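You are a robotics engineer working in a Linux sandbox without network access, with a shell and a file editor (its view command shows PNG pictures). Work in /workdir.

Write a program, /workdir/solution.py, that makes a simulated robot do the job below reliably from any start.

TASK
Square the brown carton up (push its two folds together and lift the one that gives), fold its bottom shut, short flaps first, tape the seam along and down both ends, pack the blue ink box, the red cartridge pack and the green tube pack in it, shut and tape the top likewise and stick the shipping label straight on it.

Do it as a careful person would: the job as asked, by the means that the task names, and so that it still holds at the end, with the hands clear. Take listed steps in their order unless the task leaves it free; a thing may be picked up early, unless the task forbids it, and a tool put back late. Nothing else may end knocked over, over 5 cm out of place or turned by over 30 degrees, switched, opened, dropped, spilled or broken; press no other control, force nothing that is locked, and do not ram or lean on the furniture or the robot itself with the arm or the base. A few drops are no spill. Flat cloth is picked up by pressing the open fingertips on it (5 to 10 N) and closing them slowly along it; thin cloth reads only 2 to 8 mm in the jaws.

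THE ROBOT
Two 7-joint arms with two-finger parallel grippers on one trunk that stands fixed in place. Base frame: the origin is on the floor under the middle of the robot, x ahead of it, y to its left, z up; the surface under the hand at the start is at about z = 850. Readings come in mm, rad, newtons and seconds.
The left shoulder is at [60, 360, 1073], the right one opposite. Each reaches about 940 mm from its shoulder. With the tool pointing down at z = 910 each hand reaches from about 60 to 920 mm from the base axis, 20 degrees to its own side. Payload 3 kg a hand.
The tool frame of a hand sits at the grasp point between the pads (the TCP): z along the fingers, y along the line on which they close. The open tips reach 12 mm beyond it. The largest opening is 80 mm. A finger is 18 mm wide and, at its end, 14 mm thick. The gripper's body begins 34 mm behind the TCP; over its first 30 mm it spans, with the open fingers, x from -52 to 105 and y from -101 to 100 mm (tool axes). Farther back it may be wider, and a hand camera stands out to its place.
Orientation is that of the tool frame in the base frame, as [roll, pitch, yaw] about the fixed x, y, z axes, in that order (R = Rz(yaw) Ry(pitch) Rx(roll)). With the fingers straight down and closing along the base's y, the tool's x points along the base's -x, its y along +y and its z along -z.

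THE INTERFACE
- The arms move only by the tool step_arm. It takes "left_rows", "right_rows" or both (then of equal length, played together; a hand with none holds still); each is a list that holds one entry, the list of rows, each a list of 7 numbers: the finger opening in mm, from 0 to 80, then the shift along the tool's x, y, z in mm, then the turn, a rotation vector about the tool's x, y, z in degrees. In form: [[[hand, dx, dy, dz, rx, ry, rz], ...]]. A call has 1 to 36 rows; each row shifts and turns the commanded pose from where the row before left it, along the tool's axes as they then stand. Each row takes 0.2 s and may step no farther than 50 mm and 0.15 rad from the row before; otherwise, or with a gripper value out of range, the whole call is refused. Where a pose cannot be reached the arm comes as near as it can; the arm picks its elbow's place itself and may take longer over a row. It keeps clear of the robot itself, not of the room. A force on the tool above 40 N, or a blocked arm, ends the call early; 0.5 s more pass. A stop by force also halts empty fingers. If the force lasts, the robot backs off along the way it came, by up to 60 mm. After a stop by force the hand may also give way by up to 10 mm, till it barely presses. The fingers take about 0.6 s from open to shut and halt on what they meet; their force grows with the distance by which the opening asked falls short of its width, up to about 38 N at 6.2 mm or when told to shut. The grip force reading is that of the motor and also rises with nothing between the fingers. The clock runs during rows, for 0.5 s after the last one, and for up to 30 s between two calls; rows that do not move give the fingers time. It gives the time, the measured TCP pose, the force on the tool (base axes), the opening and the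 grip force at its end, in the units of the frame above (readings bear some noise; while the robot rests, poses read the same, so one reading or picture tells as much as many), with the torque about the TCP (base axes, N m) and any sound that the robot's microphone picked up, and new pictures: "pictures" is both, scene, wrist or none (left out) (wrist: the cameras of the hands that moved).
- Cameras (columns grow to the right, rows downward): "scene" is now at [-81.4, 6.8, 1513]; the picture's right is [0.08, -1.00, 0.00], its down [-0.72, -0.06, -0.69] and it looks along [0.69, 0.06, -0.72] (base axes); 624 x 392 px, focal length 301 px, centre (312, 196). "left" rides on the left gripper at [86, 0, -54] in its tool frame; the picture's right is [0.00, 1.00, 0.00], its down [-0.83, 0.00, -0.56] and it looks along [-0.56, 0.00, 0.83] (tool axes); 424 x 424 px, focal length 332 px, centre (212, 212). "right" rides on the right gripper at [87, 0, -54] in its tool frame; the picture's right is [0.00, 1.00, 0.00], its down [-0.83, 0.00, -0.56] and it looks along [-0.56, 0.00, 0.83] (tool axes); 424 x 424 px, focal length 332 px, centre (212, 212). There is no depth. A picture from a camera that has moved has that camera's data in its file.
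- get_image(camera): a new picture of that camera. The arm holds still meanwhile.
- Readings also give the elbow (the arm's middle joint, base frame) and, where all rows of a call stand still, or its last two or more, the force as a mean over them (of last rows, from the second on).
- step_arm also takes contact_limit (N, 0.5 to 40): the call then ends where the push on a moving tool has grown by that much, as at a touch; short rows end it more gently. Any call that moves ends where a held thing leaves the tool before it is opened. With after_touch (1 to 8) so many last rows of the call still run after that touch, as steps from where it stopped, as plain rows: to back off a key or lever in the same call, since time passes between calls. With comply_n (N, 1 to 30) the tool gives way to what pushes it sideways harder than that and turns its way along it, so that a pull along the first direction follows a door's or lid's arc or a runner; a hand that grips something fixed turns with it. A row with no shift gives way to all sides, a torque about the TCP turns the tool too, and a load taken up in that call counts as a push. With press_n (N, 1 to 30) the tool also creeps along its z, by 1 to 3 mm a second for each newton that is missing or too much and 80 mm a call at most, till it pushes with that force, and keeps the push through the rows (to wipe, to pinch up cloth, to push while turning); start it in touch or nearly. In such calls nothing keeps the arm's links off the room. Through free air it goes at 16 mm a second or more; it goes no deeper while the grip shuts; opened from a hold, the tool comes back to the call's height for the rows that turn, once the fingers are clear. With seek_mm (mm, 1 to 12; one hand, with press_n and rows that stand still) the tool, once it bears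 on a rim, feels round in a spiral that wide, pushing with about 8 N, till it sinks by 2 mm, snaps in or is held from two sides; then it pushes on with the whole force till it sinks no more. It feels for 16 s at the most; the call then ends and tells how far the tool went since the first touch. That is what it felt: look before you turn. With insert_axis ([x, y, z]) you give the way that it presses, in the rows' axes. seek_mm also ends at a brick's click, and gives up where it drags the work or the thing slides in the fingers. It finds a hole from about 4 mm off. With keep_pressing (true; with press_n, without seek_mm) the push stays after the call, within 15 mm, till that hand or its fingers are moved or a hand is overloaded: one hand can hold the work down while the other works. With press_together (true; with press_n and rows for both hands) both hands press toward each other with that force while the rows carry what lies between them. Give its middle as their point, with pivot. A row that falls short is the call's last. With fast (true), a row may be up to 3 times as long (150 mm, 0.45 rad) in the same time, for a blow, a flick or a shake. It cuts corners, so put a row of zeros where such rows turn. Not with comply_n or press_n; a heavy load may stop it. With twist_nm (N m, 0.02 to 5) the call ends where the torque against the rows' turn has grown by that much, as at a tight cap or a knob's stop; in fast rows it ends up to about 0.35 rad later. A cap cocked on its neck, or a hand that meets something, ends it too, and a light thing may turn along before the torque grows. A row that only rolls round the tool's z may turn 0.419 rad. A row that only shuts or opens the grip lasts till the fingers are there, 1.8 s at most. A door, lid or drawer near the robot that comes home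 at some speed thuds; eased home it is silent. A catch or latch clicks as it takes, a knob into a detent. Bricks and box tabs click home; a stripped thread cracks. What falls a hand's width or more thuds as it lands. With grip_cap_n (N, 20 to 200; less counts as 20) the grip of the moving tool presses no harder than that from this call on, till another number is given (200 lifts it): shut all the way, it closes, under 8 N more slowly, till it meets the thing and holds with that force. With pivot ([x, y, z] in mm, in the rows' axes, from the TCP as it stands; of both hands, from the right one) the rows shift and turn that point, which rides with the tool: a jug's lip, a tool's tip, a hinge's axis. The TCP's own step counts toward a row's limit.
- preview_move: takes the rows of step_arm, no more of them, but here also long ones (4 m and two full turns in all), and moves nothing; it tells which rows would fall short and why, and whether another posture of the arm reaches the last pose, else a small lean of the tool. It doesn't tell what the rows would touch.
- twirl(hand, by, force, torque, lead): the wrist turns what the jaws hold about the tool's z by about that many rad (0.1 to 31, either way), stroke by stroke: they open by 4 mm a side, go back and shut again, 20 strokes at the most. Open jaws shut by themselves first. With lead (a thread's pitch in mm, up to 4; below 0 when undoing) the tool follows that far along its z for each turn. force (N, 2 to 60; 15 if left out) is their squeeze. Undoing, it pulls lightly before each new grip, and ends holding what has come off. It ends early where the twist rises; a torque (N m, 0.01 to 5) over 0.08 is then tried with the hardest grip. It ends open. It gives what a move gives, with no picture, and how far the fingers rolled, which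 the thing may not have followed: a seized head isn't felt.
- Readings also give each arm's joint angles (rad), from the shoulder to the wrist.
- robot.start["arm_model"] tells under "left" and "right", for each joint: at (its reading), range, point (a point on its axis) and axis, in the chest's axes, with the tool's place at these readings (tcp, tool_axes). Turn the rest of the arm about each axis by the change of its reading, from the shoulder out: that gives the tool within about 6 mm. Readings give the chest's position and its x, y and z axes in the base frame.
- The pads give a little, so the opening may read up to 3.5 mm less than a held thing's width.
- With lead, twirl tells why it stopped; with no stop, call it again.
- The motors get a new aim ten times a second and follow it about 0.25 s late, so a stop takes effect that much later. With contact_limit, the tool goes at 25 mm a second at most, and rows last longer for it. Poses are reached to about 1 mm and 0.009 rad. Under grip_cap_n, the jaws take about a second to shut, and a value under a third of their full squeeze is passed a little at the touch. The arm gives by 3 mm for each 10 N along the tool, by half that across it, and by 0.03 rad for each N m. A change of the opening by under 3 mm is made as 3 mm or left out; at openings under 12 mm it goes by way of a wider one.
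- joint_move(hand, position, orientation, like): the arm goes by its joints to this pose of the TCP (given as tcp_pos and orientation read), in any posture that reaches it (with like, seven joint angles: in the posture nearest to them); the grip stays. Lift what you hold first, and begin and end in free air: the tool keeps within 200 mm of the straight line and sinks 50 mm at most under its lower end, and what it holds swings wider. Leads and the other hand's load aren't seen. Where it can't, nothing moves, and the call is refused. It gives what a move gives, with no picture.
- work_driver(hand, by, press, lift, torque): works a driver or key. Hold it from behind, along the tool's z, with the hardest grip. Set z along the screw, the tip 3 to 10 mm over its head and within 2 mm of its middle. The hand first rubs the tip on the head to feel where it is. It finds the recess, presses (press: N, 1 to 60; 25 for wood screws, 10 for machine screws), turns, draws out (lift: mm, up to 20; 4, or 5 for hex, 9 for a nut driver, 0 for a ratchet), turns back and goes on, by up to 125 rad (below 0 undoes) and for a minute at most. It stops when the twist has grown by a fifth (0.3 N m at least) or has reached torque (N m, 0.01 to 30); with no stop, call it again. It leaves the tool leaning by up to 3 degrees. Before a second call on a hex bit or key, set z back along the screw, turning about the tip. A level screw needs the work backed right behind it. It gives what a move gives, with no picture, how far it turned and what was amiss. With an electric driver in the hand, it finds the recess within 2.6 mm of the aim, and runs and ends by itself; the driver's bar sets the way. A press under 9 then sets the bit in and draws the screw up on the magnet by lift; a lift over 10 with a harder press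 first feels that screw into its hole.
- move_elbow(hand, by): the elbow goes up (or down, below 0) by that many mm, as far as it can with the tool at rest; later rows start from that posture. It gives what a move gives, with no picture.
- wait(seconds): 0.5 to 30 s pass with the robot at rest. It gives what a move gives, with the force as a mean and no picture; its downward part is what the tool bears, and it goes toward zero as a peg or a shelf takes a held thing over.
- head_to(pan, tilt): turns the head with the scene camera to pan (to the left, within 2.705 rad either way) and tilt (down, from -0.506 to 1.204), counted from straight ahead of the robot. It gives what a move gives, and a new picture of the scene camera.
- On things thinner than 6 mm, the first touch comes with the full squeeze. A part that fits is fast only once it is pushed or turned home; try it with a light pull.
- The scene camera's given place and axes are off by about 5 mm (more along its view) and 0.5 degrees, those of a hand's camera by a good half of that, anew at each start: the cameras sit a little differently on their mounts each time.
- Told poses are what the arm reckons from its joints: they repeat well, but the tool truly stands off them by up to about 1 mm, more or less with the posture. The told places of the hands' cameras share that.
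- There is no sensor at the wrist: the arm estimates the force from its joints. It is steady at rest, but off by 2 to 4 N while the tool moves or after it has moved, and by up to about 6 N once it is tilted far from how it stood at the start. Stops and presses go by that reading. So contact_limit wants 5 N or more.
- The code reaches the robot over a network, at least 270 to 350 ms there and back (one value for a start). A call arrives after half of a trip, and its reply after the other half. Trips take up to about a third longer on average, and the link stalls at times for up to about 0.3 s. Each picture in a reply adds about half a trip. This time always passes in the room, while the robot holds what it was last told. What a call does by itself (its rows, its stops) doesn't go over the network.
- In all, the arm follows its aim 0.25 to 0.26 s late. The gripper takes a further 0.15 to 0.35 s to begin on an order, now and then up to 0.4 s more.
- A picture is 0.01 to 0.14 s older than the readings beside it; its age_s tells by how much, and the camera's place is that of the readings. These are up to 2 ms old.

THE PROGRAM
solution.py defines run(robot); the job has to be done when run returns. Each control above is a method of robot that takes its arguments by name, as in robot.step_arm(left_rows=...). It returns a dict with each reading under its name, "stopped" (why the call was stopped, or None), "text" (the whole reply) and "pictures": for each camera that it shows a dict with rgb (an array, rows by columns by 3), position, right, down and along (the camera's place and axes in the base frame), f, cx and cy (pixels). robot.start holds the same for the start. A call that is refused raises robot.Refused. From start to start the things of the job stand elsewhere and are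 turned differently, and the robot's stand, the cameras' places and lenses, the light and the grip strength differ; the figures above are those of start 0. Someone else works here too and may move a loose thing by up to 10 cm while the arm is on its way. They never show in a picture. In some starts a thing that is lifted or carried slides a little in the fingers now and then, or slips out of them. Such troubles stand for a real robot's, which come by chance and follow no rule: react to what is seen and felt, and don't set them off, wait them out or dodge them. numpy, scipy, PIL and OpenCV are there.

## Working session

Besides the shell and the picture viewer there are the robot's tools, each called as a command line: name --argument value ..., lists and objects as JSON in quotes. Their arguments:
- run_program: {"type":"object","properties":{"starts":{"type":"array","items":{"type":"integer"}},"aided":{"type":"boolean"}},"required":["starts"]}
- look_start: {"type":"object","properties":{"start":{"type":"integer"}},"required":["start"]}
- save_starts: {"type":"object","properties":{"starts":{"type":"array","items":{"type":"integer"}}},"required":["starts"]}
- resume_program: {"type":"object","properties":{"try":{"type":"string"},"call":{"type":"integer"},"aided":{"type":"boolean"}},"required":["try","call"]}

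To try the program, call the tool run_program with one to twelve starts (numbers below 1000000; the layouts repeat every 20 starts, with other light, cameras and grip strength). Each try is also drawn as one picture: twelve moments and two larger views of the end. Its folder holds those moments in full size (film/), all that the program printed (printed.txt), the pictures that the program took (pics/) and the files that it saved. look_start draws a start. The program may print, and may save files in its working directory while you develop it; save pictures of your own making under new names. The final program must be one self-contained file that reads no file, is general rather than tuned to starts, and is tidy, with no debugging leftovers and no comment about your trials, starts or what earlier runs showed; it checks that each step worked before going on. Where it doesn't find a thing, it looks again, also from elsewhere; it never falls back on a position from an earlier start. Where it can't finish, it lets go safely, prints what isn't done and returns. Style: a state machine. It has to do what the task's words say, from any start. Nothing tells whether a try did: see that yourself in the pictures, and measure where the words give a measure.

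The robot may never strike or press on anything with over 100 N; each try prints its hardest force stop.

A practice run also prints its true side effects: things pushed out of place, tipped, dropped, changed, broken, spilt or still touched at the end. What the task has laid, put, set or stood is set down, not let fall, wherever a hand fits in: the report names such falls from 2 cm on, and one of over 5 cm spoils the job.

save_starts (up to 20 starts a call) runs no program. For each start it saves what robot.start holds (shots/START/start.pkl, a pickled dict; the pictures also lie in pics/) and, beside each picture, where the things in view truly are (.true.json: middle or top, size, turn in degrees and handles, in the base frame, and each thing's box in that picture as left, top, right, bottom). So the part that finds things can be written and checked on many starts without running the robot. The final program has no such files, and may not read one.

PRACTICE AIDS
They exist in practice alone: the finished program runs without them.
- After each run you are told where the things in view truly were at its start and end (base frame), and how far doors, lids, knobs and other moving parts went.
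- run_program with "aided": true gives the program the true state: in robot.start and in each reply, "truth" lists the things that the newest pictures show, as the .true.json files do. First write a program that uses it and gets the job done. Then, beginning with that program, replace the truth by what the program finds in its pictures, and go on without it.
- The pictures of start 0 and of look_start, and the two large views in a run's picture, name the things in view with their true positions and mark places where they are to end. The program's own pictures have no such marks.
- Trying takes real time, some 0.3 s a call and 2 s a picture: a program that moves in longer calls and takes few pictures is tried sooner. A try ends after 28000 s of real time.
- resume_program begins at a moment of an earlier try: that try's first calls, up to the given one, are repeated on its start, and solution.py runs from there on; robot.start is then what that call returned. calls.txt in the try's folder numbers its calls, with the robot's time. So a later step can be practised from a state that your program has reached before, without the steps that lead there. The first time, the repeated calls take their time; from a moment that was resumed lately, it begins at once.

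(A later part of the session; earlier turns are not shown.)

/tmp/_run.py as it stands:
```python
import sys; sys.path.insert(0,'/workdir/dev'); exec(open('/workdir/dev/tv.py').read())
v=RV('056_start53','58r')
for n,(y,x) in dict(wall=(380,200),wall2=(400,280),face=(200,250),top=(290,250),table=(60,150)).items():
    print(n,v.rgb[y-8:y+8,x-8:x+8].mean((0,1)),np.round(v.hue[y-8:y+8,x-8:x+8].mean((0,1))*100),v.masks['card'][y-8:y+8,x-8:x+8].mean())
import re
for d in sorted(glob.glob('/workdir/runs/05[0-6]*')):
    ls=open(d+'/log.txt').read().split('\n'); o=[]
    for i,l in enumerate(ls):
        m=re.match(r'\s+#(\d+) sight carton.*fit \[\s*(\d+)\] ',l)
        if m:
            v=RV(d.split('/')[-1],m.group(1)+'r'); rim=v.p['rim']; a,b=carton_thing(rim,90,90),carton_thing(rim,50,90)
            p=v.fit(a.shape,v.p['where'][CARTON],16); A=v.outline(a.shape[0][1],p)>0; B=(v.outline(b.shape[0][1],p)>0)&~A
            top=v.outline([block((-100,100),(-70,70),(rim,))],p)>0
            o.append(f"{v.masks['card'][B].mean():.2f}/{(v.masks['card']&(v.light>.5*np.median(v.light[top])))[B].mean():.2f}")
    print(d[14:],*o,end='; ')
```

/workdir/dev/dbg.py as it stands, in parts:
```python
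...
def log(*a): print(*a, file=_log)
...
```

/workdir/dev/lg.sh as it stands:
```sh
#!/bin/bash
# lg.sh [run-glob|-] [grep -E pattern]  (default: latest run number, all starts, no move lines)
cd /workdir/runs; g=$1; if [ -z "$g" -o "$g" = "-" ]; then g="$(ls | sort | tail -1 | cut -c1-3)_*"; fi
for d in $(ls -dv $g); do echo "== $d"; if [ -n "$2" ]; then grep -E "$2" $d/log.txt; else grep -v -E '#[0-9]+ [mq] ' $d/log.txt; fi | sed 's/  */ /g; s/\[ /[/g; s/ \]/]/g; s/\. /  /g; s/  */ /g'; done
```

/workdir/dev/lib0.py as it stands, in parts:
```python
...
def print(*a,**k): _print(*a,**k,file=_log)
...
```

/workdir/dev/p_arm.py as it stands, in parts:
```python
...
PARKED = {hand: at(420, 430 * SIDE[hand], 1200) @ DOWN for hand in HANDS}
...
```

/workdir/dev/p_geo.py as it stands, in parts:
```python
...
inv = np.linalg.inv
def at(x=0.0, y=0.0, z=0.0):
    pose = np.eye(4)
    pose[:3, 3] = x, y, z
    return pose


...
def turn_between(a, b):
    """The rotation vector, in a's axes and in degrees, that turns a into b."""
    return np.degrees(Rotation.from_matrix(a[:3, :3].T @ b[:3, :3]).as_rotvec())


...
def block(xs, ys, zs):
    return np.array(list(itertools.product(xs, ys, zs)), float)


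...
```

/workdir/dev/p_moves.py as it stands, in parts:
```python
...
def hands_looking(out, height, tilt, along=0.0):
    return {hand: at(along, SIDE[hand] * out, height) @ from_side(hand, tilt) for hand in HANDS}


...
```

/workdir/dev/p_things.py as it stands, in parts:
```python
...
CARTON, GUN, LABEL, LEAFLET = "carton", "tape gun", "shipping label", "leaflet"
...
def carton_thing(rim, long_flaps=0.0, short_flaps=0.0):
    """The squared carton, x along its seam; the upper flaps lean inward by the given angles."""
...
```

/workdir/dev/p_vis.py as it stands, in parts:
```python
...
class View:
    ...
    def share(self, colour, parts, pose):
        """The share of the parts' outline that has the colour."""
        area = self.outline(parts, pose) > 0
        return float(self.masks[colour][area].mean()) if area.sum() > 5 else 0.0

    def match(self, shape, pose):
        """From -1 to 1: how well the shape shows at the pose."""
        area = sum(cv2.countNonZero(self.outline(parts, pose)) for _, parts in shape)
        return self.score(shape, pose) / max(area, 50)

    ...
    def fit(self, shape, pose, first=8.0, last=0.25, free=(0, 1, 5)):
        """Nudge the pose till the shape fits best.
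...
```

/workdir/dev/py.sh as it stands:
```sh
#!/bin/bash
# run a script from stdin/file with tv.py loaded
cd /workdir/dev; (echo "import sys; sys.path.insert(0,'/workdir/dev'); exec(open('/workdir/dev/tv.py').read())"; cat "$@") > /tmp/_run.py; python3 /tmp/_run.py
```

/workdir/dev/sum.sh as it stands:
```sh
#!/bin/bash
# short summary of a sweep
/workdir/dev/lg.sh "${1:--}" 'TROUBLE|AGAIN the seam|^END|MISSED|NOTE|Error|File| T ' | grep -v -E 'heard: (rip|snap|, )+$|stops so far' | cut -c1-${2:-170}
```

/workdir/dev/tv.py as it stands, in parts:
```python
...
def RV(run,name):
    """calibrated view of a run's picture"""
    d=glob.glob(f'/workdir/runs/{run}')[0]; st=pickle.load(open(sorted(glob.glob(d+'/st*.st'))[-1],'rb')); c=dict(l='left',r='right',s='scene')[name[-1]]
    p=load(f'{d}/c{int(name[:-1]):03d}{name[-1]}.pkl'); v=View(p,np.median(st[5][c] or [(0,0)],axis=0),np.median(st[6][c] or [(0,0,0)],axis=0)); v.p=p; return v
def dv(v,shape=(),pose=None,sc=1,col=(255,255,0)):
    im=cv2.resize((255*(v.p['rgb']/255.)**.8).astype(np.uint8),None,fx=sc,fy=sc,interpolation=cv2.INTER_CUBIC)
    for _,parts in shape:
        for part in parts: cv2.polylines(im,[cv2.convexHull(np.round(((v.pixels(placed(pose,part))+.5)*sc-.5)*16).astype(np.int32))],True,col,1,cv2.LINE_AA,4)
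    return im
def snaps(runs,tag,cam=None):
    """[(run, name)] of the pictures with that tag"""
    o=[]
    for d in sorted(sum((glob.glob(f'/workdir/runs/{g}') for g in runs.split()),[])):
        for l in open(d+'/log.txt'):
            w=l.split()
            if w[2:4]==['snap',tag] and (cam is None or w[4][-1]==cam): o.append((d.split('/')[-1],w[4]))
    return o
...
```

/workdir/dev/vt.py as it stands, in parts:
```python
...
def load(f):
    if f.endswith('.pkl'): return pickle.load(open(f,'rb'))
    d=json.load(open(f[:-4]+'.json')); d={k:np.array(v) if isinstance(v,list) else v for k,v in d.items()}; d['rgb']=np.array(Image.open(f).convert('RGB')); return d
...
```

run_program --starts '[53,56,40,47,52,54,55]' --aided true

```text
start 53: the program ran to its end; ended at 241 s after 96 calls; force stops 0; side effects: none; picture: runs/057_start53/film.png
truly, at the start (base frame, mm): brown carton middle [650.0, 25.0, 852.0], turned -90.0 degrees; blue ink box middle [526.0, 370.0, 872.0], turned 14.0 degrees; brown carton inside top [603.0, 25.0, 928.0], turned -90.0 degrees; red cartridge pack middle [803.0, 310.0, 867.0], turned 101.0 degrees; green tube pack middle [790.0, 178.0, 863.0], turned 12.0 degrees; shipping label middle [675.0, -490.0, 925.0], turned -90.0 degrees; brown carton right bottom flap middle [563.0, -160.0, 854.0], turned to -0.0 degrees (shut 90.0, open 0.0); red tape gun middle [669.0, -351.0, 879.0], turned 10.0 degrees; brown carton right wall middle [650.0, -160.0, 854.0], turned to 2.0 degrees (shut 90.0, open 0.0); brown carton back bottom flap middle [559.0, -125.0, 861.0], turned to 0.0 degrees (shut 90.0, open 0.0); brown carton back wall middle [650.0, -125.0, 861.0], turned to 178.0 degrees (shut 90.0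, open 0.0); brown carton back top flap middle [741.0, -125.0, 861.0], turned to 0.0 degrees (shut 90.0, open 0.0); label feeder middle [701.0, -490.0, 887.0], turned -90.0 degrees; brown carton left wall middle [650.0, 60.0, 858.0], turned to 2.0 degrees (shut 90.0, open 0.0); brown carton left bottom flap middle [563.0, 60.0, 858.0], turned to 0.0 degrees (shut 90.0, open 0.0); brown carton front bottom flap middle [559.0, 25.0, 852.0], turned to 0.0 degrees (shut 90.0, open 0.0)
truly, at the end (base frame, mm): brown carton middle [561.0, 87.0, 979.0], turned 173.0 degrees; blue ink box middle [526.0, 370.0, 872.0], turned 14.0 degrees; brown carton inside top [551.0, 10.0, 1026.0], turned 173.0 degrees; red cartridge pack middle [803.0, 310.0, 867.0], turned 101.0 degrees; green tube pack middle [790.0, 178.0, 863.0], turned 12.0 degrees; shipping label middle [675.0, -490.0, 925.0], turned -90.0 degrees; brown carton front bottom flap middle [557.0, 57.0, 1056.0], turned to 51.4 degrees (shut 90.0, open 0.0); label feeder middle [701.0, -490.0, 887.0], turned -90.0 degrees; red tape gun middle [669.0, -351.0, 879.0], turned 10.0 degrees; brown carton back bottom flap middle [544.0, -36.0, 1056.0], turned to 51.8 degrees (shut 90.0, open 0.0); brown carton back wall middle [540.0, -66.0, 979.0], turned to 90.5 degrees (shut 90.0, open 0.0); brown carton right bottom flap middle [477.0, 20.0, 1030.0], turned to 87.4 degrees (shut 90.0, open 0.0)
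truly, parts that move: brown carton right bottom flap turns from 90 (shut) to 0 (open) degrees: -0 at the start, -0 to 101.5 on the way, 87.4 at the end; brown carton right wall turns from 90 (shut) to 0 (open) degrees: 2 at the start, 2 to 127.2 on the way, 89.5 at the end; brown carton back bottom flap turns from 90 (shut) to 0 (open) degrees: 0 at the start, 0 to 90.3 on the way, 51.8 at the end; brown carton back wall turns from 90 (shut) to 0 (open) degrees: 178 at the start, 52.8 to 178 on the way, 90.5 at the end; brown carton back top flap turns from 90 (shut) to 0 (open) degrees: 0 at the start, 0 to 1.6 on the way, 1 at the end; brown carton left wall turns from 90 (shut) to 0 (open) degrees: 2 at the start, 2 to 127.2 on the way, 89.5 at the end; brown carton left bottom flap turns from 90 (shut) to 0 (open) degrees: 0 at the start, 0 to 90 on the way, 87.4 at the end; brown carton front bottom flap turns from 90 (shut) to 0 (open) degrees: 0 at the start, 0 to 90.3 on the way, 51.4 at the end
Could not yet shut and tape its bottom: the long flaps are not down.
Could not yet shut and tape its bottom: the seam is not taped.
Could not yet shut and tape its bottom: the long flaps are not down.
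Could not yet shut and tape its bottom: the seam is not taped.
Not done: shut and tape its bottom, pack the blue ink box, pack the red cartridge pack, pack the green tube pack, shut and tape its top, stick the label on.

start 56: the program ran to its end; ended at 251 s after 98 calls; force stops 0; side effects: none; picture: runs/057_start56/film.png
truly, at the start (base frame, mm): blue ink box middle [495.0, 309.0, 872.0], turned -2.0 degrees; brown carton inside top [306.0, 47.0, 928.0], turned -75.0 degrees; red cartridge pack middle [590.0, 172.0, 867.0], turned 165.0 degrees; green tube pack middle [642.0, 327.0, 863.0], turned 53.0 degrees; shipping label middle [420.0, -525.0, 925.0], turned -112.0 degrees; carton leaflet middle [779.0, -44.0, 983.0], turned -95.0 degrees; red tape gun middle [465.0, -322.0, 879.0], turned 4.0 degrees; brown carton back top flap middle [479.0, -60.0, 861.0], turned to 0.0 degrees (shut 90.0, open 0.0); brown carton left top flap middle [426.0, 117.0, 858.0], turned to 0.0 degrees (shut 90.0, open 0.0); brown carton front top flap middle [440.0, 84.0, 852.0], turned to 0.0 degrees (shut 90.0, open 0.0); brown carton back wall middle [391.0, -84.0, 861.0], turned to 178.0 degrees (shut 90.0, open 0.0); brown carton left wall middle [342.0, 94.0, 858.0], turned to 2.0 degrees (shut 90.0, open 0.0)
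truly, at the end (base frame, mm): brown carton middle [504.0, 130.0, 979.0], turned 173.0 degrees; blue ink box middle [495.0, 309.0, 872.0], turned -2.0 degrees; brown carton inside top [494.0, 53.0, 1026.0], turned 173.0 degrees; red cartridge pack middle [590.0, 172.0, 867.0], turned 165.0 degrees; green tube pack middle [642.0, 327.0, 863.0], turned 53.0 degrees; shipping label middle [420.0, -525.0, 925.0], turned -112.0 degrees; label feeder middle [444.0, -534.0, 887.0], turned -112.0 degrees; red tape gun middle [465.0, -322.0, 879.0], turned 4.0 degrees; brown carton front bottom flap middle [500.0, 100.0, 1056.0], turned to 51.3 degrees (shut 90.0, open 0.0); brown carton right bottom flap middle [421.0, 63.0, 1030.0], turned to 87.1 degrees (shut 90.0, open 0.0); brown carton right wall middle [383.0, 68.0, 979.0], turned to 89.9 degrees (shut 90.0, open 0.0); brown carton front top flap middle [504.0, 129.0, 888.0], turned to 1.4 degrees (shut 90.0, open 0.0); brown carton left bottom flap middle [567.0, 44.0, 1030.0], turned to 87.0 degrees (shut 90.0, open 0.0)
truly, parts that move: brown carton back top flap turns from 90 (shut) to 0 (open) degrees: 0 at the start, -0.2 to 1.2 on the way, -0.1 at the end; brown carton left top flap turns from 90 (shut) to 0 (open) degrees: 0 at the start, 0 to 0 on the way, 0 at the end; brown carton front top flap turns from 90 (shut) to 0 (open) degrees: 0 at the start, -0.3 to 1.5 on the way, 1.4 at the end; brown carton back wall turns from 90 (shut) to 0 (open) degrees: 178 at the start, 52.8 to 178 on the way, 90.1 at the end; brown carton left wall turns from 90 (shut) to 0 (open) degrees: 2 at the start, 2 to 127.2 on the way, 89.9 at the end; brown carton left bottom flap turns from 90 (shut) to 0 (open) degrees: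 0 at the start, 0 to 90 on the way, 87 at the end; brown carton front bottom flap turns from 90 (shut) to 0 (open) degrees: 0 at the start, 0 to 90.3 on the way, 51.3 at the end; brown carton back bottom flap turns from 90 (shut) to 0 (open) degrees: 0 at the start, 0 to 90.3 on the way, 51.4 at the end
Could not yet shut and tape its bottom: the long flaps are not down.
Could not yet shut and tape its bottom: the seam is not taped.
Could not yet shut and tape its bottom: the long flaps are not down.
Could not yet shut and tape its bottom: the seam is not taped.
Not done: shut and tape its bottom, pack the blue ink box, pack the red cartridge pack, pack the green tube pack, shut and tape its top, stick the label on.

start 40: the program ran to its end; ended at 947 s after 379 calls; force stops 0; side effects: none; picture: runs/057_start40/film.png
truly, at the start (base frame, mm): brown carton middle [608.0, 75.0, 852.0], turned -49.0 degrees; blue ink box middle [320.0, 234.0, 872.0], turned 150.0 degrees; brown carton inside top [573.0, 44.0, 928.0], turned -49.0 degrees; red cartridge pack middle [424.0, 131.0, 867.0], turned 59.0 degrees; green tube pack middle [477.0, 273.0, 863.0], turned -42.0 degrees; shipping label middle [925.0, -390.0, 925.0], turned -16.0 degrees; brown carton back bottom flap middle [639.0, -98.0, 861.0], turned to 0.0 degrees (shut 90.0, open 0.0); brown carton back wall middle [708.0, -37.0, 861.0], turned to 178.0 degrees (shut 90.0, open 0.0); brown carton front bottom flap middle [540.0, 15.0, 852.0], turned to 0.0 degrees (shut 90.0, open 0.0); brown carton left bottom flap middle [520.0, 44.0, 858.0], turned to 0.0 degrees (shut 90.0, open 0.0); brown carton left top flap middle [651.0, 159.0, 858.0], turned to 0.0 degrees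 (shut 90.0, open 0.0); red tape gun middle [837.0, -170.0, 879.0], turned 54.0 degrees; brown carton left wall middle [585.0, 102.0, 858.0], turned to 2.0 degrees (shut 90.0, open 0.0); brown carton back top flap middle [776.0, 23.0, 861.0], turned to 0.0 degrees (shut 90.0, open 0.0); brown carton front top flap middle [677.0, 136.0, 852.0], turned to 0.0 degrees (shut 90.0, open 0.0)
truly, at the end (base frame, mm): brown carton middle [578.0, 87.0, 905.0], turned -7.0 degrees; shipping label middle [562.0, -14.0, 960.0], turned -97.0 degrees
truly, parts that move: brown carton back bottom flap turns from 90 (shut) to 0 (open) degrees: 0 at the start, 0 to 90.1 on the way, 90 at the end; brown carton back wall turns from 90 (shut) to 0 (open) degrees: 178 at the start, 53.5 to 178 on the way, 91.4 at the end; brown carton front bottom flap turns from 90 (shut) to 0 (open) degrees: 0 at the start, 0 to 90.1 on the way, 90 at the end; brown carton left bottom flap turns from 90 (shut) to 0 (open) degrees: 0 at the start, 0 to 89.8 on the way, 89.7 at the end; brown carton left top flap turns from 90 (shut) to 0 (open) degrees: 0 at the start, -3.6 to 100.3 on the way, 89.7 at the end; brown carton left wall turns from 90 (shut) to 0 (open) degrees: 2 at the start, 2 to 126.5 on the way, 88.6 at the end; brown carton back top flap turns from 90 (shut) to 0 (open) degrees: 0 at the start, -71.1 to 90.3 on the way, 89.8 at the end; brown carton front top flap turns from 90 (shut) to 0 (open) degrees: 0 at the start, -70.8 to 90.2 on the way, 90 at the end
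Could not yet pack the blue ink box: stopped in row 5 (left hand): the force on the tool changed by as much as was asked; the commanded pose now lies on the row's line, as far along as the tool got.
The job is done.

start 47: the program ran to its end; ended at 601 s after 249 calls; force stops 3, the hardest at 45 N; side effects: none; picture: runs/057_start47/film.png
truly, at the start (base frame, mm): brown carton middle [559.0, 8.0, 852.0], turned -92.0 degrees; blue ink box middle [440.0, 215.0, 872.0], turned -16.0 degrees; brown carton inside top [512.0, 9.0, 928.0], turned -92.0 degrees; red cartridge pack middle [581.0, 192.0, 867.0], turned -138.0 degrees; green tube pack middle [712.0, 311.0, 863.0], turned 168.0 degrees; shipping label middle [495.0, -496.0, 925.0], turned -101.0 degrees; brown carton back wall middle [555.0, -142.0, 861.0], turned to 178.0 degrees (shut 90.0, open 0.0); brown carton back bottom flap middle [464.0, -140.0, 861.0], turned to 0.0 degrees (shut 90.0, open 0.0); brown carton back top flap middle [646.0, -144.0, 861.0], turned to 0.0 degrees (shut 90.0, open 0.0); brown carton front bottom flap middle [468.0, 10.0, 852.0], turned to 0.0 degrees (shut 90.0, open 0.0); brown carton left wall middle [560.0, 43.0, 858.0], turned to 2.0 degrees (shut 90.0, open 0.0); brown carton left bottom flap middle [473.0, 45.0, 858.0], turned to 0.0 degrees (shut 90.0, open 0.0); brown carton front top flap middle [650.0, 5.0, 852.0], turned to 0.0 degrees (shut 90.0, open 0.0); red tape gun middle [575.0, -351.0, 879.0], turned 0.0 degrees; brown carton left top flap middle [647.0, 41.0, 858.0], turned to 0.0 degrees (shut 90.0, open 0.0); carton leaflet middle [853.0, -33.0, 983.0], turned -89.0 degrees
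truly, at the end (base frame, mm): brown carton middle [566.0, 18.0, 905.0], turned -5.0 degrees; blue ink box middle [629.0, -63.0, 879.0], turned -95.0 degrees; red cartridge pack middle [585.0, 198.0, 867.0], turned -142.0 degrees; green tube pack middle [712.0, 311.0, 863.0], turned 168.0 degrees; shipping label middle [495.0, -496.0, 925.0], turned -101.0 degrees; label feeder middle [520.0, -501.0, 887.0], turned -101.0 degrees; brown carton back top flap middle [549.0, -157.0, 990.0], turned to -34.4 degrees (shut 90.0, open 0.0); red tape gun middle [576.0, -349.0, 879.0], turned 1.0 degrees; brown carton left top flap middle [446.0, -49.0, 992.0], turned to -1.3 degrees (shut 90.0, open 0.0); brown carton back wall middle [551.0, -135.0, 905.0], turned to 89.1 degrees (shut 90.0, open 0.0)
truly, parts that move: brown carton back wall turns from 90 (shut) to 0 (open) degrees: 178 at the start, 52.4 to 178 on the way, 89.1 at the end; brown carton back bottom flap turns from 90 (shut) to 0 (open) degrees: 0 at the start, 0 to 90.3 on the way, 89.9 at the end; brown carton back top flap turns from 90 (shut) to 0 (open) degrees: 0 at the start, -71.2 to 2.2 on the way, -34.4 at the end; brown carton front bottom flap turns from 90 (shut) to 0 (open) degrees: 0 at the start, 0 to 90.3 on the way, 90 at the end; brown carton left wall turns from 90 (shut) to 0 (open) degrees: 2 at the start, 2 to 127.6 on the way, 90.9 at the end; brown carton left bottom flap turns from 90 (shut) to 0 (open) degrees: 0 at the start, 0 to 90 on the way, 89.7 at the end; brown carton front top flap turns from 90 (shut) to 0 (open) degrees: 0 at the start, -70.9 to 1.1 on the way, -34.3 at the end; brown carton left top flap turns from 90 (shut) to 0 (open) degrees: 0 at the start, -2.9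 to 0 on the way, -1.3 at the end
Could not yet pack the red cartridge pack: stopped in row 7 (left hand): the held thing left the tool; the commanded pose is now the measured one.
Could not yet pack the red cartridge pack: stopped in row 5 (left hand): the force on the tool passed its limit at 45 N (the readings are from after the stop); the commanded pose is now the measured one.
Could not yet pack the red cartridge pack: stopped in row 5 (left hand): the force on the tool passed its limit at 44 N (the readings are from after the stop); the commanded pose is now the measured one.
Could not yet pack the red cartridge pack: stopped in row 5 (left hand): the force on the tool passed its limit at 41 N (the readings are from after the stop); the commanded pose is now the measured one.
Not done: pack the red cartridge pack, pack the green tube pack, shut and tape its top, stick the label on.

start 52: the program ran to its end; ended at 698 s after 291 calls; force stops 0; side effects: none; picture: runs/057_start52/film.png
truly, at the start (base frame, mm): brown carton middle [500.0, -25.0, 852.0], turned -90.0 degrees; blue ink box middle [440.0, 300.0, 872.0], turned -11.0 degrees; brown carton inside top [453.0, -25.0, 928.0], turned -90.0 degrees; red cartridge pack middle [509.0, 170.0, 867.0], turned 177.0 degrees; green tube pack middle [624.0, 317.0, 863.0], turned -31.0 degrees; shipping label middle [525.0, -540.0, 925.0], turned -90.0 degrees; brown carton back top flap middle [591.0, -175.0, 861.0], turned to 0.0 degrees (shut 90.0, open 0.0); red tape gun middle [519.0, -401.0, 879.0], turned 10.0 degrees; brown carton back wall middle [500.0, -175.0, 861.0], turned to 178.0 degrees (shut 90.0, open 0.0); brown carton left wall middle [500.0, 10.0, 858.0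], turned to 2.0 degrees (shut 90.0, open 0.0); brown carton left top flap middle [587.0, 10.0, 858.0], turned to 0.0 degrees (shut 90.0, open 0.0); brown carton left bottom flap middle [413.0, 10.0, 858.0], turned to 0.0 degrees (shut 90.0, open 0.0); brown carton back bottom flap middle [409.0, -175.0, 861.0], turned to 0.0 degrees (shut 90.0, open 0.0); brown carton front top flap middle [591.0, -25.0, 852.0], turned to 0.0 degrees (shut 90.0, open 0.0); carton leaflet middle [869.0, -70.0, 983.0], turned -90.0 degrees; label feeder middle [551.0, -540.0, 887.0], turned -90.0 degrees
truly, at the end (base frame, mm): brown carton middle [549.0, 117.0, 905.0], turned -7.0 degrees; blue ink box middle [612.0, 34.0, 879.0], turned -95.0 degrees; shipping label middle [525.0, -540.0, 925.0], turned -90.0 degrees; red tape gun middle [519.0, -400.0, 879.0], turned 11.0 degrees; label feeder middle [551.0, -540.0, 887.0], turned -90.0 degrees; brown carton front top flap middle [546.0, 87.0, 982.0], turned to 51.5 degrees (shut 90.0, open 0.0)
truly, parts that move: brown carton back top flap turns from 90 (shut) to 0 (open) degrees: 0 at the start, -70.9 to 90.3 on the way, 51.8 at the end; brown carton back wall turns from 90 (shut) to 0 (open) degrees: 178 at the start, 53.1 to 178 on the way, 89.8 at the end; brown carton left wall turns from 90 (shut) to 0 (open) degrees: 2 at the start, 2 to 126.9 on the way, 90.2 at the end; brown carton left top flap turns from 90 (shut) to 0 (open) degrees: 0 at the start, -3.3 to 102.7 on the way, 87.3 at the end; brown carton left bottom flap turns from 90 (shut) to 0 (open) degrees: 0 at the start, 0 to 90.2 on the way, 89.7 at the end; brown carton back bottom flap turns from 90 (shut) to 0 (open) degrees: 0 at the start, 0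 to 90.3 on the way, 90 at the end; brown carton front top flap turns from 90 (shut) to 0 (open) degrees: 0 at the start, -70.6 to 90.3 on the way, 51.5 at the end; brown carton front bottom flap turns from 90 (shut) to 0 (open) degrees: 0 at the start, 0 to 90.3 on the way, 90 at the end
Could not yet shut and tape its top: the long flaps are not down.
Could not yet shut and tape its top: the seam is not taped.
Could not yet shut and tape its top: the long flaps are not down.
Could not yet shut and tape its top: the seam is not taped.
Not done: shut and tape its top, stick the label on.

start 54: the program ran to its end; ended at 284 s after 113 calls; force stops 1, the hardest at 40 N; side effects: none; picture: runs/057_start54/film.png
truly, at the start (base frame, mm): brown carton middle [462.0, -25.0, 852.0], turned -96.0 degrees; blue ink box middle [445.0, 307.0, 872.0], turned 39.0 degrees; brown carton inside top [415.0, -21.0, 928.0], turned -96.0 degrees; red cartridge pack middle [620.0, 259.0, 867.0], turned 12.0 degrees; green tube pack middle [447.0, 171.0, 863.0], turned 22.0 degrees; shipping label middle [433.0, -588.0, 925.0], turned -94.0 degrees; brown carton back top flap middle [537.0, -184.0, 861.0], turned to 0.0 degrees (shut 90.0, open 0.0); red tape gun middle [514.0, -392.0, 879.0], turned 21.0 degrees; brown carton left wall middle [465.0, 10.0, 858.0], turned to 2.0 degrees (shut 90.0, open 0.0); brown carton left top flap middle [552.0, 1.0, 858.0], turned to 0.0 degrees (shut 90.0, open 0.0); brown carton left bottom flap middle [378.0, 18.0, 858.0], turned to 0.0 degrees (shut 90.0, open 0.0); carton leaflet middle [840.0, -8.0, 983.0], turned -94.0 degrees; brown carton back wall middle [447.0, -175.0, 861.0], turned to 178.0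 degrees (shut 90.0, open 0.0); brown carton front top flap middle [552.0, -35.0, 852.0], turned to 0.0 degrees (shut 90.0, open 0.0); brown carton front bottom flap middle [371.0, -16.0, 852.0], turned to 0.0 degrees (shut 90.0, open 0.0); brown carton back bottom flap middle [356.0, -165.0, 861.0], turned to 0.0 degrees (shut 90.0, open 0.0)
truly, at the end (base frame, mm): brown carton middle [553.0, 97.0, 979.0], turned 174.0 degrees; blue ink box middle [445.0, 307.0, 872.0], turned 39.0 degrees; brown carton inside top [544.0, 20.0, 1026.0], turned 174.0 degrees; red cartridge pack middle [620.0, 259.0, 867.0], turned 12.0 degrees; green tube pack middle [508.0, 192.0, 863.0], turned 24.0 degrees; shipping label middle [433.0, -588.0, 925.0], turned -94.0 degrees; red tape gun middle [514.0, -392.0, 879.0], turned 21.0 degrees; label feeder middle [459.0, -590.0, 887.0], turned -94.0 degrees; brown carton front bottom flap middle [549.0, 67.0, 1056.0], turned to 51.3 degrees (shut 90.0, open 0.0); brown carton right bottom flap middle [470.0, 29.0, 1030.0], turned to 87.3 degrees (shut 90.0, open 0.0); brown carton back bottom flap middle [538.0, -26.0, 1056.0], turned to 51.7 degrees (shut 90.0, open 0.0); brown carton back wall middle [535.0, -56.0, 979.0], turned to 90.4 degrees (shut 90.0, open 0.0)
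truly, parts that move: brown carton back top flap turns from 90 (shut) to 0 (open) degrees: 0 at the start, -0.3 to 1.6 on the way, 0.9 at the end; brown carton left wall turns from 90 (shut) to 0 (open) degrees: 2 at the start, 2 to 126.5 on the way, 89.6 at the end; brown carton left top flap turns from 90 (shut) to 0 (open) degrees: 0 at the start, 0 to 0 on the way, 0 at the end; brown carton left bottom flap turns from 90 (shut) to 0 (open) degrees: 0 at the start, 0 to 90 on the way, 87.2 at the end; brown carton back wall turns from 90 (shut) to 0 (open) degrees: 178 at the start, 53.5 to 178 on the way, 90.4 at the end; brown carton front top flap turns from 90 (shut) to 0 (open) degrees: 0 at the start, -0.2 to 1.2 on the way, 0.9 at the end; brown carton front bottom flap turns from 90 (shut) to 0 (open) degrees: 0 at the start, 0 to 90.3 on the way, 51.3 at the end; brown carton back bottom flap turns from 90 (shut) to 0 (open) degrees: 0 at the start, 0 to 90.3 on the way, 51.7 at the end
Could not yet square the carton up: stopped in row 12 (left hand): the force on the tool passed its limit at 40 N (the readings are from after the stop); the commanded pose is now the measured one.
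Could not yet shut and tape its bottom: the long flaps are not down.
Could not yet shut and tape its bottom: the seam is not taped.
Could not yet shut and tape its bottom: the long flaps are not down.
Could not yet shut and tape its bottom: the seam is not taped.
Not done: shut and tape its bottom, pack the blue ink box, pack the red cartridge pack, pack the green tube pack, shut and tape its top, stick the label on.

start 55: the program ran to its end; ended at 258 s after 103 calls; force stops 0; side effects: none; picture: runs/057_start55/film.png
truly, at the start (base frame, mm): blue ink box middle [419.0, 240.0, 872.0], turned -113.0 degrees; brown carton inside top [374.0, -101.0, 928.0], turned -50.0 degrees; red cartridge pack middle [651.0, 135.0, 867.0], turned 63.0 degrees; green tube pack middle [621.0, 267.0, 863.0], turned 6.0 degrees; shipping label middle [494.0, -608.0, 925.0], turned -109.0 degrees; red tape gun middle [536.0, -375.0, 879.0], turned 21.0 degrees; brown carton right bottom flap middle [461.0, -268.0, 854.0], turned to -0.0 degrees (shut 90.0, open 0.0); brown carton right wall middle [529.0, -212.0, 854.0], turned to 2.0 degrees (shut 90.0, open 0.0); brown carton back bottom flap middle [436.0, -244.0, 861.0], turned to 0.0 degrees (shut 90.0, open 0.0); brown carton back wall middle [506.0, -185.0, 861.0], turned to 178.0 degrees (shut 90.0, open 0.0); label feeder middle [518.0, -617.0, 887.0], turned -109.0 degrees; brown carton right top flap middle [596.0, -156.0, 854.0], turned to -0.0 degrees (shut 90.0, open 0.0); brown carton back top flap middle [576.0, -127.0, 861.0], turned to 0.0 degrees (shut 90.0, open 0.0); carton leaflet middle [816.0, -165.0, 983.0], turned -91.0 degrees; brown carton left top flap middle [454.0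, 13.0, 858.0], turned to 0.0 degrees (shut 90.0, open 0.0); brown carton front top flap middle [480.0, -12.0, 852.0], turned to 0.0 degrees (shut 90.0, open 0.0)
truly, at the end (base frame, mm): brown carton middle [475.0, 147.0, 979.0], turned 178.0 degrees; blue ink box middle [419.0, 240.0, 872.0], turned -113.0 degrees; brown carton inside top [473.0, 70.0, 1026.0], turned 178.0 degrees; red cartridge pack middle [651.0, 135.0, 867.0], turned 63.0 degrees; green tube pack middle [621.0, 267.0, 863.0], turned 6.0 degrees; shipping label middle [494.0, -608.0, 925.0], turned -109.0 degrees; brown carton front bottom flap middle [474.0, 117.0, 1056.0], turned to 51.5 degrees (shut 90.0, open 0.0); red tape gun middle [536.0, -375.0, 879.0], turned 21.0 degrees; label feeder middle [518.0, -617.0, 887.0], turned -109.0 degrees; brown carton right bottom flap middle [399.0, 73.0, 1030.0], turned to 87.2 degrees (shut 90.0, open 0.0); brown carton left bottom flap middle [546.0, 68.0, 1030.0], turned to 87.2 degrees (shut 90.0, open 0.0); brown carton right wall middle [360.0, 75.0, 979.0], turned to 89.7 degrees (shut 90.0, open 0.0); brown carton front top flap middle [475.0, 147.0, 888.0], turned to 0.2 degrees (shut 90.0, open 0.0); brown carton back bottom flap middle [470.0, 23.0, 1056.0], turned to 51.6 degrees (shut 90.0, open 0.0)
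truly, parts that move: brown carton right bottom flap turns from 90 (shut) to 0 (open) degrees: -0 at the start, -0 to 98.5 on the way, 87.2 at the end; brown carton right wall turns from 90 (shut) to 0 (open) degrees: 2 at the start, 2 to 127.6 on the way, 89.7 at the end; brown carton back bottom flap turns from 90 (shut) to 0 (open) degrees: 0 at the start, 0 to 90.3 on the way, 51.6 at the end; brown carton back wall turns from 90 (shut) to 0 (open) degrees: 178 at the start, 52.4 to 178 on the way, 90.3 at the end; brown carton right top flap turns from 90 (shut) to 0 (open) degrees: -0 at the start, -0 to -0 on the way, -0 at the end; brown carton back top flap turns from 90 (shut) to 0 (open) degrees: 0 at the start, 0 to 2.1 on the way, 1.3 at the end; brown carton left top flap turns from 90 (shut) to 0 (open) degrees: 0 at the start, 0 to 0 on the way, 0 at the end; brown carton front top flap turns from 90 (shut) to 0 (open) degrees: 0 at the start, -0.5 to 1.1 on the way, 0.2 at the end
Could not yet shut and tape its bottom: the long flaps are not down.
Could not yet shut and tape its bottom: the seam is not taped.
Could not yet shut and tape its bottom: the long flaps are not down.
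Could not yet shut and tape its bottom: the seam is not taped.
Not done: shut and tape its bottom, pack the blue ink box, pack the red cartridge pack, pack the green tube pack, shut and tape its top, stick the label on.
```

```bash
cd /workdir && cat > /tmp/a.py <<'E'
import re
o=[]
for d in sorted(glob.glob('/workdir/runs/05[0-7]*')):
    for l in open(d+'/log.txt'):
        m=re.match(r'\s+#(\d+) sight carton.*fit \[\s*(\d+)\] ',l)
        if m:
            v=RV(d.split('/')[-1],m.group(1)+'r'); rim=v.p['rim']; a=carton_thing(rim,90,90)
            p=v.fit(a.shape,v.p['where'][CARTON],16); o.append(round(100*v.share('card',[block((-20,100),(25,),(22,40))],p@at(z=rim))))
print(o)
E
dev/py.sh /tmp/a.py; dev/sum.sh - 120 | grep -v "NOTE gun\|not down\|not taped"; grep -v ' q ' runs/057_start54/log.txt | head -32 | cut -c1-150;  grep -v ' q ' runs/057_start47/log.txt | grep -A24 'held thing' | head -27 | cut -c1-120; grep -v ' q ' runs/057_start40/log.txt | grep -B6 -m1 '^TROUBLE' | cut -c1-120
```

```text
[1, 1, 0, 6, 0, 2, 0, 1, 0, 0, 0, 11, 8, 0, 0, 0, 0, 0, 0, 8, 6, 0, 0, 0, 0, 0, 0, 0, 0, 1, 5, 6, 11, 0, 0, 0, 0, 1, 5, 7, 5, 1, 0, 1, 0, 6, 11]
== 057_start40
 NOTE opened [-15, -6, 2, 10, 11, 12]
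 NOTE heard [118 -44][118 -14][98 12.][-120 -17][-120 -44] 13 0
 #172 T stopped in row 5 (left hand): the force on the tool changed by as much as was asked; the commanded pose now lies
TROUBLE take_pack stopped in row 5 (left hand): the force on the tool changed by as much as was asked; the commanded pos
 NOTE heard [118 -44][118 -14][98 10.5][-120 -17][-120 -44] 13 0
END #379 t947
== 057_start47
 NOTE opened [-24, -14, 0, 10, 13, 14]
 NOTE heard [118 -44][118 -14][98 13.5][-120 -17][-120 -44] 13 0
 #186 T heard: thud
 #186 T stopped in row 7 (left hand): the held thing left the tool; the commanded pose is now the measured one
TROUBLE take_pack stopped in row 7 (left hand): the held thing left the tool; the commanded pose is now the measured one
 #202 T stopped in row 5 (left hand): the force on the tool passed its limit at 45 N (the readings are from after the st
TROUBLE stow_pack stopped in row 5 (left hand): the force on the tool passed its limit at 45 N (the readings are from af
 #222 T stopped in row 5 (left hand): the force on the tool passed its limit at 44 N (the readings are from after the st
TROUBLE stow_pack stopped in row 5 (left hand): the force on the tool passed its limit at 44 N (the readings are from af
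 #242 T stopped in row 5 (left hand): the force on the tool passed its limit at 41 N (the readings are from after the st
TROUBLE stow_pack stopped in row 5 (left hand): the force on the tool passed its limit at 41 N (the readings are from af
END #249 t600
== 057_start52
 NOTE opened [-20, -11, 0, 10, 12, 12]
 NOTE heard [118 -44][118 -14][98 10.5][-120 -17][-120 -44] 13 0
END #291 t698
== 057_start53
 NOTE opened [0, 8, 16, 24, 26, 26]
END #96 t241
== 057_start54
 #20 T stopped in row 12 (left hand): the force on the tool passed its limit at 40 N (the readings are from after the st
TROUBLE square_up stopped in row 12 (left hand): the force on the tool passed its limit at 40 N (the readings are from a
 NOTE opened [-4, 4, 13, 20, 22, 22]
END #113 t284
== 057_start55
 NOTE opened [-12, -3, 7, 17, 18, 18]
END #103 t258
== 057_start56
 NOTE opened [-20, -10, 4, 16, 18, 18]
END #98 t250
LOOK_AROUND #0 t0
  #1 m l[ 484.6  193.2 1150. ] F[ 0.   0.5 -0.4] g80.1
  #2 m l[ 419.8  430.1 1200.2] F[0.9 0.8 0.3] g80.1
  #3 m r[ 420.1 -430.3 1200. ] F[0.  1.9 1.6] g80.1
MAKE_ROOM #5 t6
  #6 m l[463.7  98.2 997.9] F[-0.3  0.9  0.2] g80.1 | r[ 419.7 -280.1 1000.2] F[-0.3  1.1  2. ] g80.1
  #8 sight carton [ 454.4 -101.7   -6.1] err [ 0.3 -1.8 -0.3] fit [97 98] 2 rw=2 lw=2 bw=178 
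   place_for_squaring [464.4 -81.7 -14.1] 0.3s
  #9 m l[466.1   4.3 881. ] F[1.1 0.9 0.6] g16.1 | r[ 444.  -205.7  884.4] F[-0.4  0.1  0.2] g15.7
  #10 m l[466.1   4.6 872.3] F[-4.   5.2 16.2] g16.1 | r[ 444.  -205.6  874.7] F[-5.3 -2.3 18.7] g15.7
  #11 m l[491.   19.5 872.1] F[-0.8 -1.6 13.1] g16.1 | r[ 440.6 -184.7  874.6] F[  0.  -10.3  17.5] g15.7
  #12 m l[490.6  21.6 919.7] F[0.7 0.9 0.9] g16.1 | r[ 439.  -183.   922.3] F[-2.8  1.2  0.4] g15.7
  #13 m l[460.   90.1 998.4] F[ 0.8 -0.1 -1. ] g80.1 | r[ 419.6 -288.7 1000.5] F[-2.4  0.8  0.5] g80.1
  #15 sight carton [464.9 -83.3 -13.7] err [ 0.5 -2.2 -0.1] fit [98 97] 2 lw=2 rw=2 bw=178 
   place_for_squaring [464.9 -83.3 -13.7] 0.1s
SQUARE_UP #15 t29
  #16 m l[496.1 105.7 998.5] F[ 0.5  0.3 -0.1] g80.1 | r[ 405.4 -264.  1000.3] F[-0.4  0.1  0.4] g80.1
  #18 sight carton [464.8 -82.7 -14. ] err [ 0.4 -1.7 -0.5] fit [97 98] 2 lw=2 rw=2 bw=178 
   place_for_standing [520. -20.   0.] 0.0s
  #19 m l[488.1 121.7 917.9] F[0.4 0.6 0.3] g16.4 | r[ 389.7 -272.9  924.7] F[-1.1  1.5  2. ] g15.7
  #20 T stops so far: 1, the hardest at 40 N
  #20 T stopped in row 12 (left hand): the force on the tool passed its limit at 40 N (the readings are from after the stop); the commanded pose is no
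  #20 m l[488.3 121.5 862.9] F[ 0.3 -0.2  0.6] g16.4 | r[ 390.3 -271.5  869.3] F[-0.1 -2.2  0.7] g15.7
TROUBLE square_up stopped in row 12 (left hand): the force on the tool passed its limit at 40 N (the readings are from after the stop); the commanded 
  S lw=2 rw=2 bw=178 
AGAIN stopped in row 12 (left hand): the force on the tool passed its limit at 40 N (the readings are from after the stop); the commanded pose is now 
RECOVER #21 t42
  #22 T stops so far: 1, the hardest at 40 N
  #22 m l[ 487.5  122.2 1149.6] F[-0.1  0.6 -0.7] g16.4
  #23 T stops so far: 1, the hardest at 40 N
  #23 m r[ 389.8 -271.5 1150.5] F[-0.8  0.9 -1.1] g15.7
  #24 T stops so far: 1, the hardest at 40 N
  #186 T stopped in row 7 (left hand): the held thing left the tool; the commanded pose is now the measured one
  #186 m l[ 588.1  199.2 1109.1] F[ 0.3 -0.6  0.2] g0.0
TROUBLE take_pack stopped in row 7 (left hand): the held thing left the tool; the commanded pose is now the measured one
  S ftf=-34 ltf=-2 lw=91 rw=91 btf=-34 bw=89 bbf=90 
AGAIN stopped in row 7 (left hand): the held thing left the tool; the commanded pose is now the measured one
RECOVER #187 t446
  #188 m l[ 588.3  199.4 1149.4] F[ 1.4 -0.7 -0.4] g0.0
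  #189 m l[ 419.6  430.1 1200.1] F[-1.  -1.1 -1. ] g0.0
TAKE_PACK #191 t453
  #192 m l[613.9 201.  973.8] F[ 0.9 -0.6  1.4] g79.8
  #193 sight red cartridge pack [583.7 191.4  37.2] err [-0.3  2.4 -0.8] fit [70] 0.0 
  #194 m l[593.3 197.9 908.6] F[ 0.2 -1.  -0.5] g76.9
  #195 m l[593.  197.5 878.7] F[ 1.4 -0.2 -0.2] g76.9
  #196 m l[593.1 197.5 878.9] F[ 1.1  0.  -0.5] g53.8
  #198 m l[ 592.2  197.9 1109.1] F[ 0.2 -0.7 -1. ] g53.8
STOW_PACK #198 t473
  #199 m l[ 563.3  -29.5 1109.5] F[-0.8 -0.6 -0.4] g53.8
  #201 m l[564.2 -30.4 914.3] F[-4.9  3.1 14.8] g53.8
  #202 T stops so far: 1, the hardest at 45 N
  #202 T stopped in row 5 (left hand): the force on the tool passed its limit at 45 N (the readings are from after the s
  #202 m l[566.1 -31.7 914. ] F[-1.4  1.4  5.9] g53.8
TROUBLE stow_pack stopped in row 5 (left hand): the force on the tool passed its limit at 45 N (the readings are from af
  S fbf=90 rbf=90 bw=89 rw=91 lbf=90 ftf=-34 lw=91 rtf=-2 btf=-34 ltf=-1 
AGAIN stopped in row 5 (left hand): the force on the tool passed its limit at 45 N (the readings are from after the stop
RECOVER #203 t483
  #204 T stops so far: 1, the hardest at 45 N
  #204 m l[ 564.8  -32.4 1108. ] F[-0.8  0.4 -1.4] g53.8
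TAKE_PACK #168 t446
  #169 m l[304.5 249.2 984.4] F[1.4 0.1 0. ] g80.0
  #170 sight blue ink box [320.2 231.9 -29.3] err [ 0.2 -2.1  0.7] fit [72] 0.0 
  #171 m l[310.3 237.1 920. ] F[ 2.7 -0.3 -0.7] g66.0
  #172 T stopped in row 5 (left hand): the force on the tool changed by as much as was asked; the commanded pose now lie
  #172 m l[310.2 237.4 907.9] F[0.5 0.  2.3] g66.0
TROUBLE take_pack stopped in row 5 (left hand): the force on the tool changed by as much as was asked; the commanded pos
```

```bash
cd /workdir; grep "sight blue" runs/057_start40/log.txt; grep -E "sight (carton|red|blue)" runs/057_start47/log.txt | tail -8 | cut -c1-100; cat > /tmp/a.py <<'E'
for f in('p_arm','p_moves','p_plan'): exec(open(f'/workdir/dev/{f}.py').read())
for d in sorted(glob.glob('/workdir/runs/057*')):
    fs=sorted(glob.glob(d+'/c*.pkl')); a=pickle.load(open(fs[0],'rb')); b=pickle.load(open([f for f in fs if f[-5]=='l'][0],'rb'))
    o=[]
    for h in HANDS:
        aim=b['where'][CARTON]@hands_looking(190,150,4,-15)[h]; m=b['tcp'][h]; alt=PARKED[h]@inv(a['tcp'][h])@aim
        o+=[h[0],np.round(turn_between(PARKED[h],a['tcp'][h]),2).tolist(),(m-aim)[:3,3],(m-alt)[:3,3]]
    print(d[-2:],*o)
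for f in sorted(glob.glob('/workdir/runs/057_start47/c1[5-9]*.pkl')):
    T={t['name']:t for t in pickle.load(open(f,'rb'))['truth']}
    if 'brown carton' in T: print(f[-9:-4],T['brown carton']['centre'][:2],T['brown carton']['yaw'],end=' ')
E
dev/py.sh /tmp/a.py
```

```text
  #170 sight blue ink box [320.2 231.9 -29.3] err [ 0.2 -2.1  0.7] fit [72] 0.0 
  #179 sight blue ink box [336.1 289.5 148.3] err [-2.9 -0.5  0.3] fit [72] 0.0 
  #135 sight carton [554.2   9.1  -6.4] err [0.2 0.1 0.2] fit [94 99] 90 fbf=90 bbf=90 bw=89 rbf=90 
  #147 sight carton [540.1 -39.3 -10.2] err [ 0.6  0.2 -0.7] fit [98 97] 0.0 ftf=1 btf=1 bw=89 rw=91
  #153 sight carton [539.6 -38.9 -10. ] err [-0.4  0.6  0. ] fit [98 97] -34 btf=-35 ftf=-34 bw=89 l
  #159 sight blue ink box [439.6 216.8 -16.1] err [-0.4  1.8 -0.1] fit [76] 0.0 
  #181 sight red cartridge pack [580.1 193.1  41.2] err [-0.9  1.1 -0.8] fit [74] 0.0 
  #193 sight red cartridge pack [583.7 191.4  37.2] err [-0.3  2.4 -0.8] fit [70] 0.0 
  #213 sight red cartridge pack [582.2 191.8  38.3] err [0.2 1.8 0.3] fit [71] 0.0 
  #233 sight red cartridge pack [583.5 195.2  38.6] err [-0.5  1.2 -0.4] fit [72] 0.0 
40 l [0.21, 0.0, 0.09] [ 0.2  0.8 -0.3] [ 0.8 -0.6  0.4] r [-0.03, 0.06, -0.03] [-1.   0.  -1.6] [-1.6  0.6 -1.7]
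47 l [-0.21, 0.06, -0.21] [-1.2 -0.2 -0.3] [-0.2  1.1 -1. ] r [0.21, 0.17, -0.09] [ 0.1  0.3 -0.5] [-0.9 -0.  -1. ]
52 l [-0.09, 0.11, -0.09] [-0.9 -0.4 -0.6] [-0.6 -0.3 -1.2] r [0.03, 0.11, 0.02] [ 0.5  0.7 -1. ] [ 0.1  0.3 -0.8]
53 l [-0.26, 0.06, 0.09] [ 1.3 -0.5  0.9] [ 0.7  0.2 -0.4] r [0.03, 0.06, 0.03] [-0.2  0.1  0.1] [-0.3 -0.2 -0.2]
54 l [0.09, 0.23, 0.03] [ 0.7  1.1 -2.1] [-0.3  0.9 -1.6] r [0.09, -0.0, -0.09] [0.1 0.3 0.2] [-0.1 -0.3 -0. ]
55 l [-0.09, -0.11, 0.09] [ 0.5 -1.4  1.4] [ 0.6 -1.1  0.4] r [-0.03, 0.0, -0.09] [ 0.5 -0.2 -0.2] [ 0.1  0.1 -0.5]
56 l [-0.09, 0.0, -0.03] [-0.2  0.6 -0.6] [-0.2  0.8 -1.1] r [0.21, 0.23, -0.09] [1.  0.5 1.2] [ 0.2 -0.2  0.7]
c152l [554.0, 36.0] -10.0 c153r [554.0, 36.0] -10.0 c159l [554.0, 36.0] -10.0 c163l [554.0, 36.0] -10.0 c166l [554.0, 36.0] -10.0 c179l [563.0, 34.0] -11.0 c181l [563.0, 34.0] -11.0 c185l [563.0, 34.0] -11.0 c187s [563.0, 34.0] -11.0 c191s [563.0, 34.0] -11.0 c193l [563.0, 34.0] -11.0 c197l [563.0, 34.0] -11.0 
```

```bash
cd /workdir && cat > /tmp/a.py <<'E'
from PIL import Image
ims=[]
for r,n in snaps('056_start49','pack2')+snaps('056_start49','pack1')[1:2]+sum((snaps('056_start49',f'label{i}') for i in range(5)),[])+snaps('057_start40','label1'):
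    ims.append(cv2.resize(dv(RV(r,n)),(300,300),interpolation=cv2.INTER_AREA))
Image.fromarray(np.vstack([np.hstack(ims[i:i+4]) for i in (0,4,8)])).save('/tmp/m.png')
E
dev/py.sh /tmp/a.py
```

```text
(no output)
```

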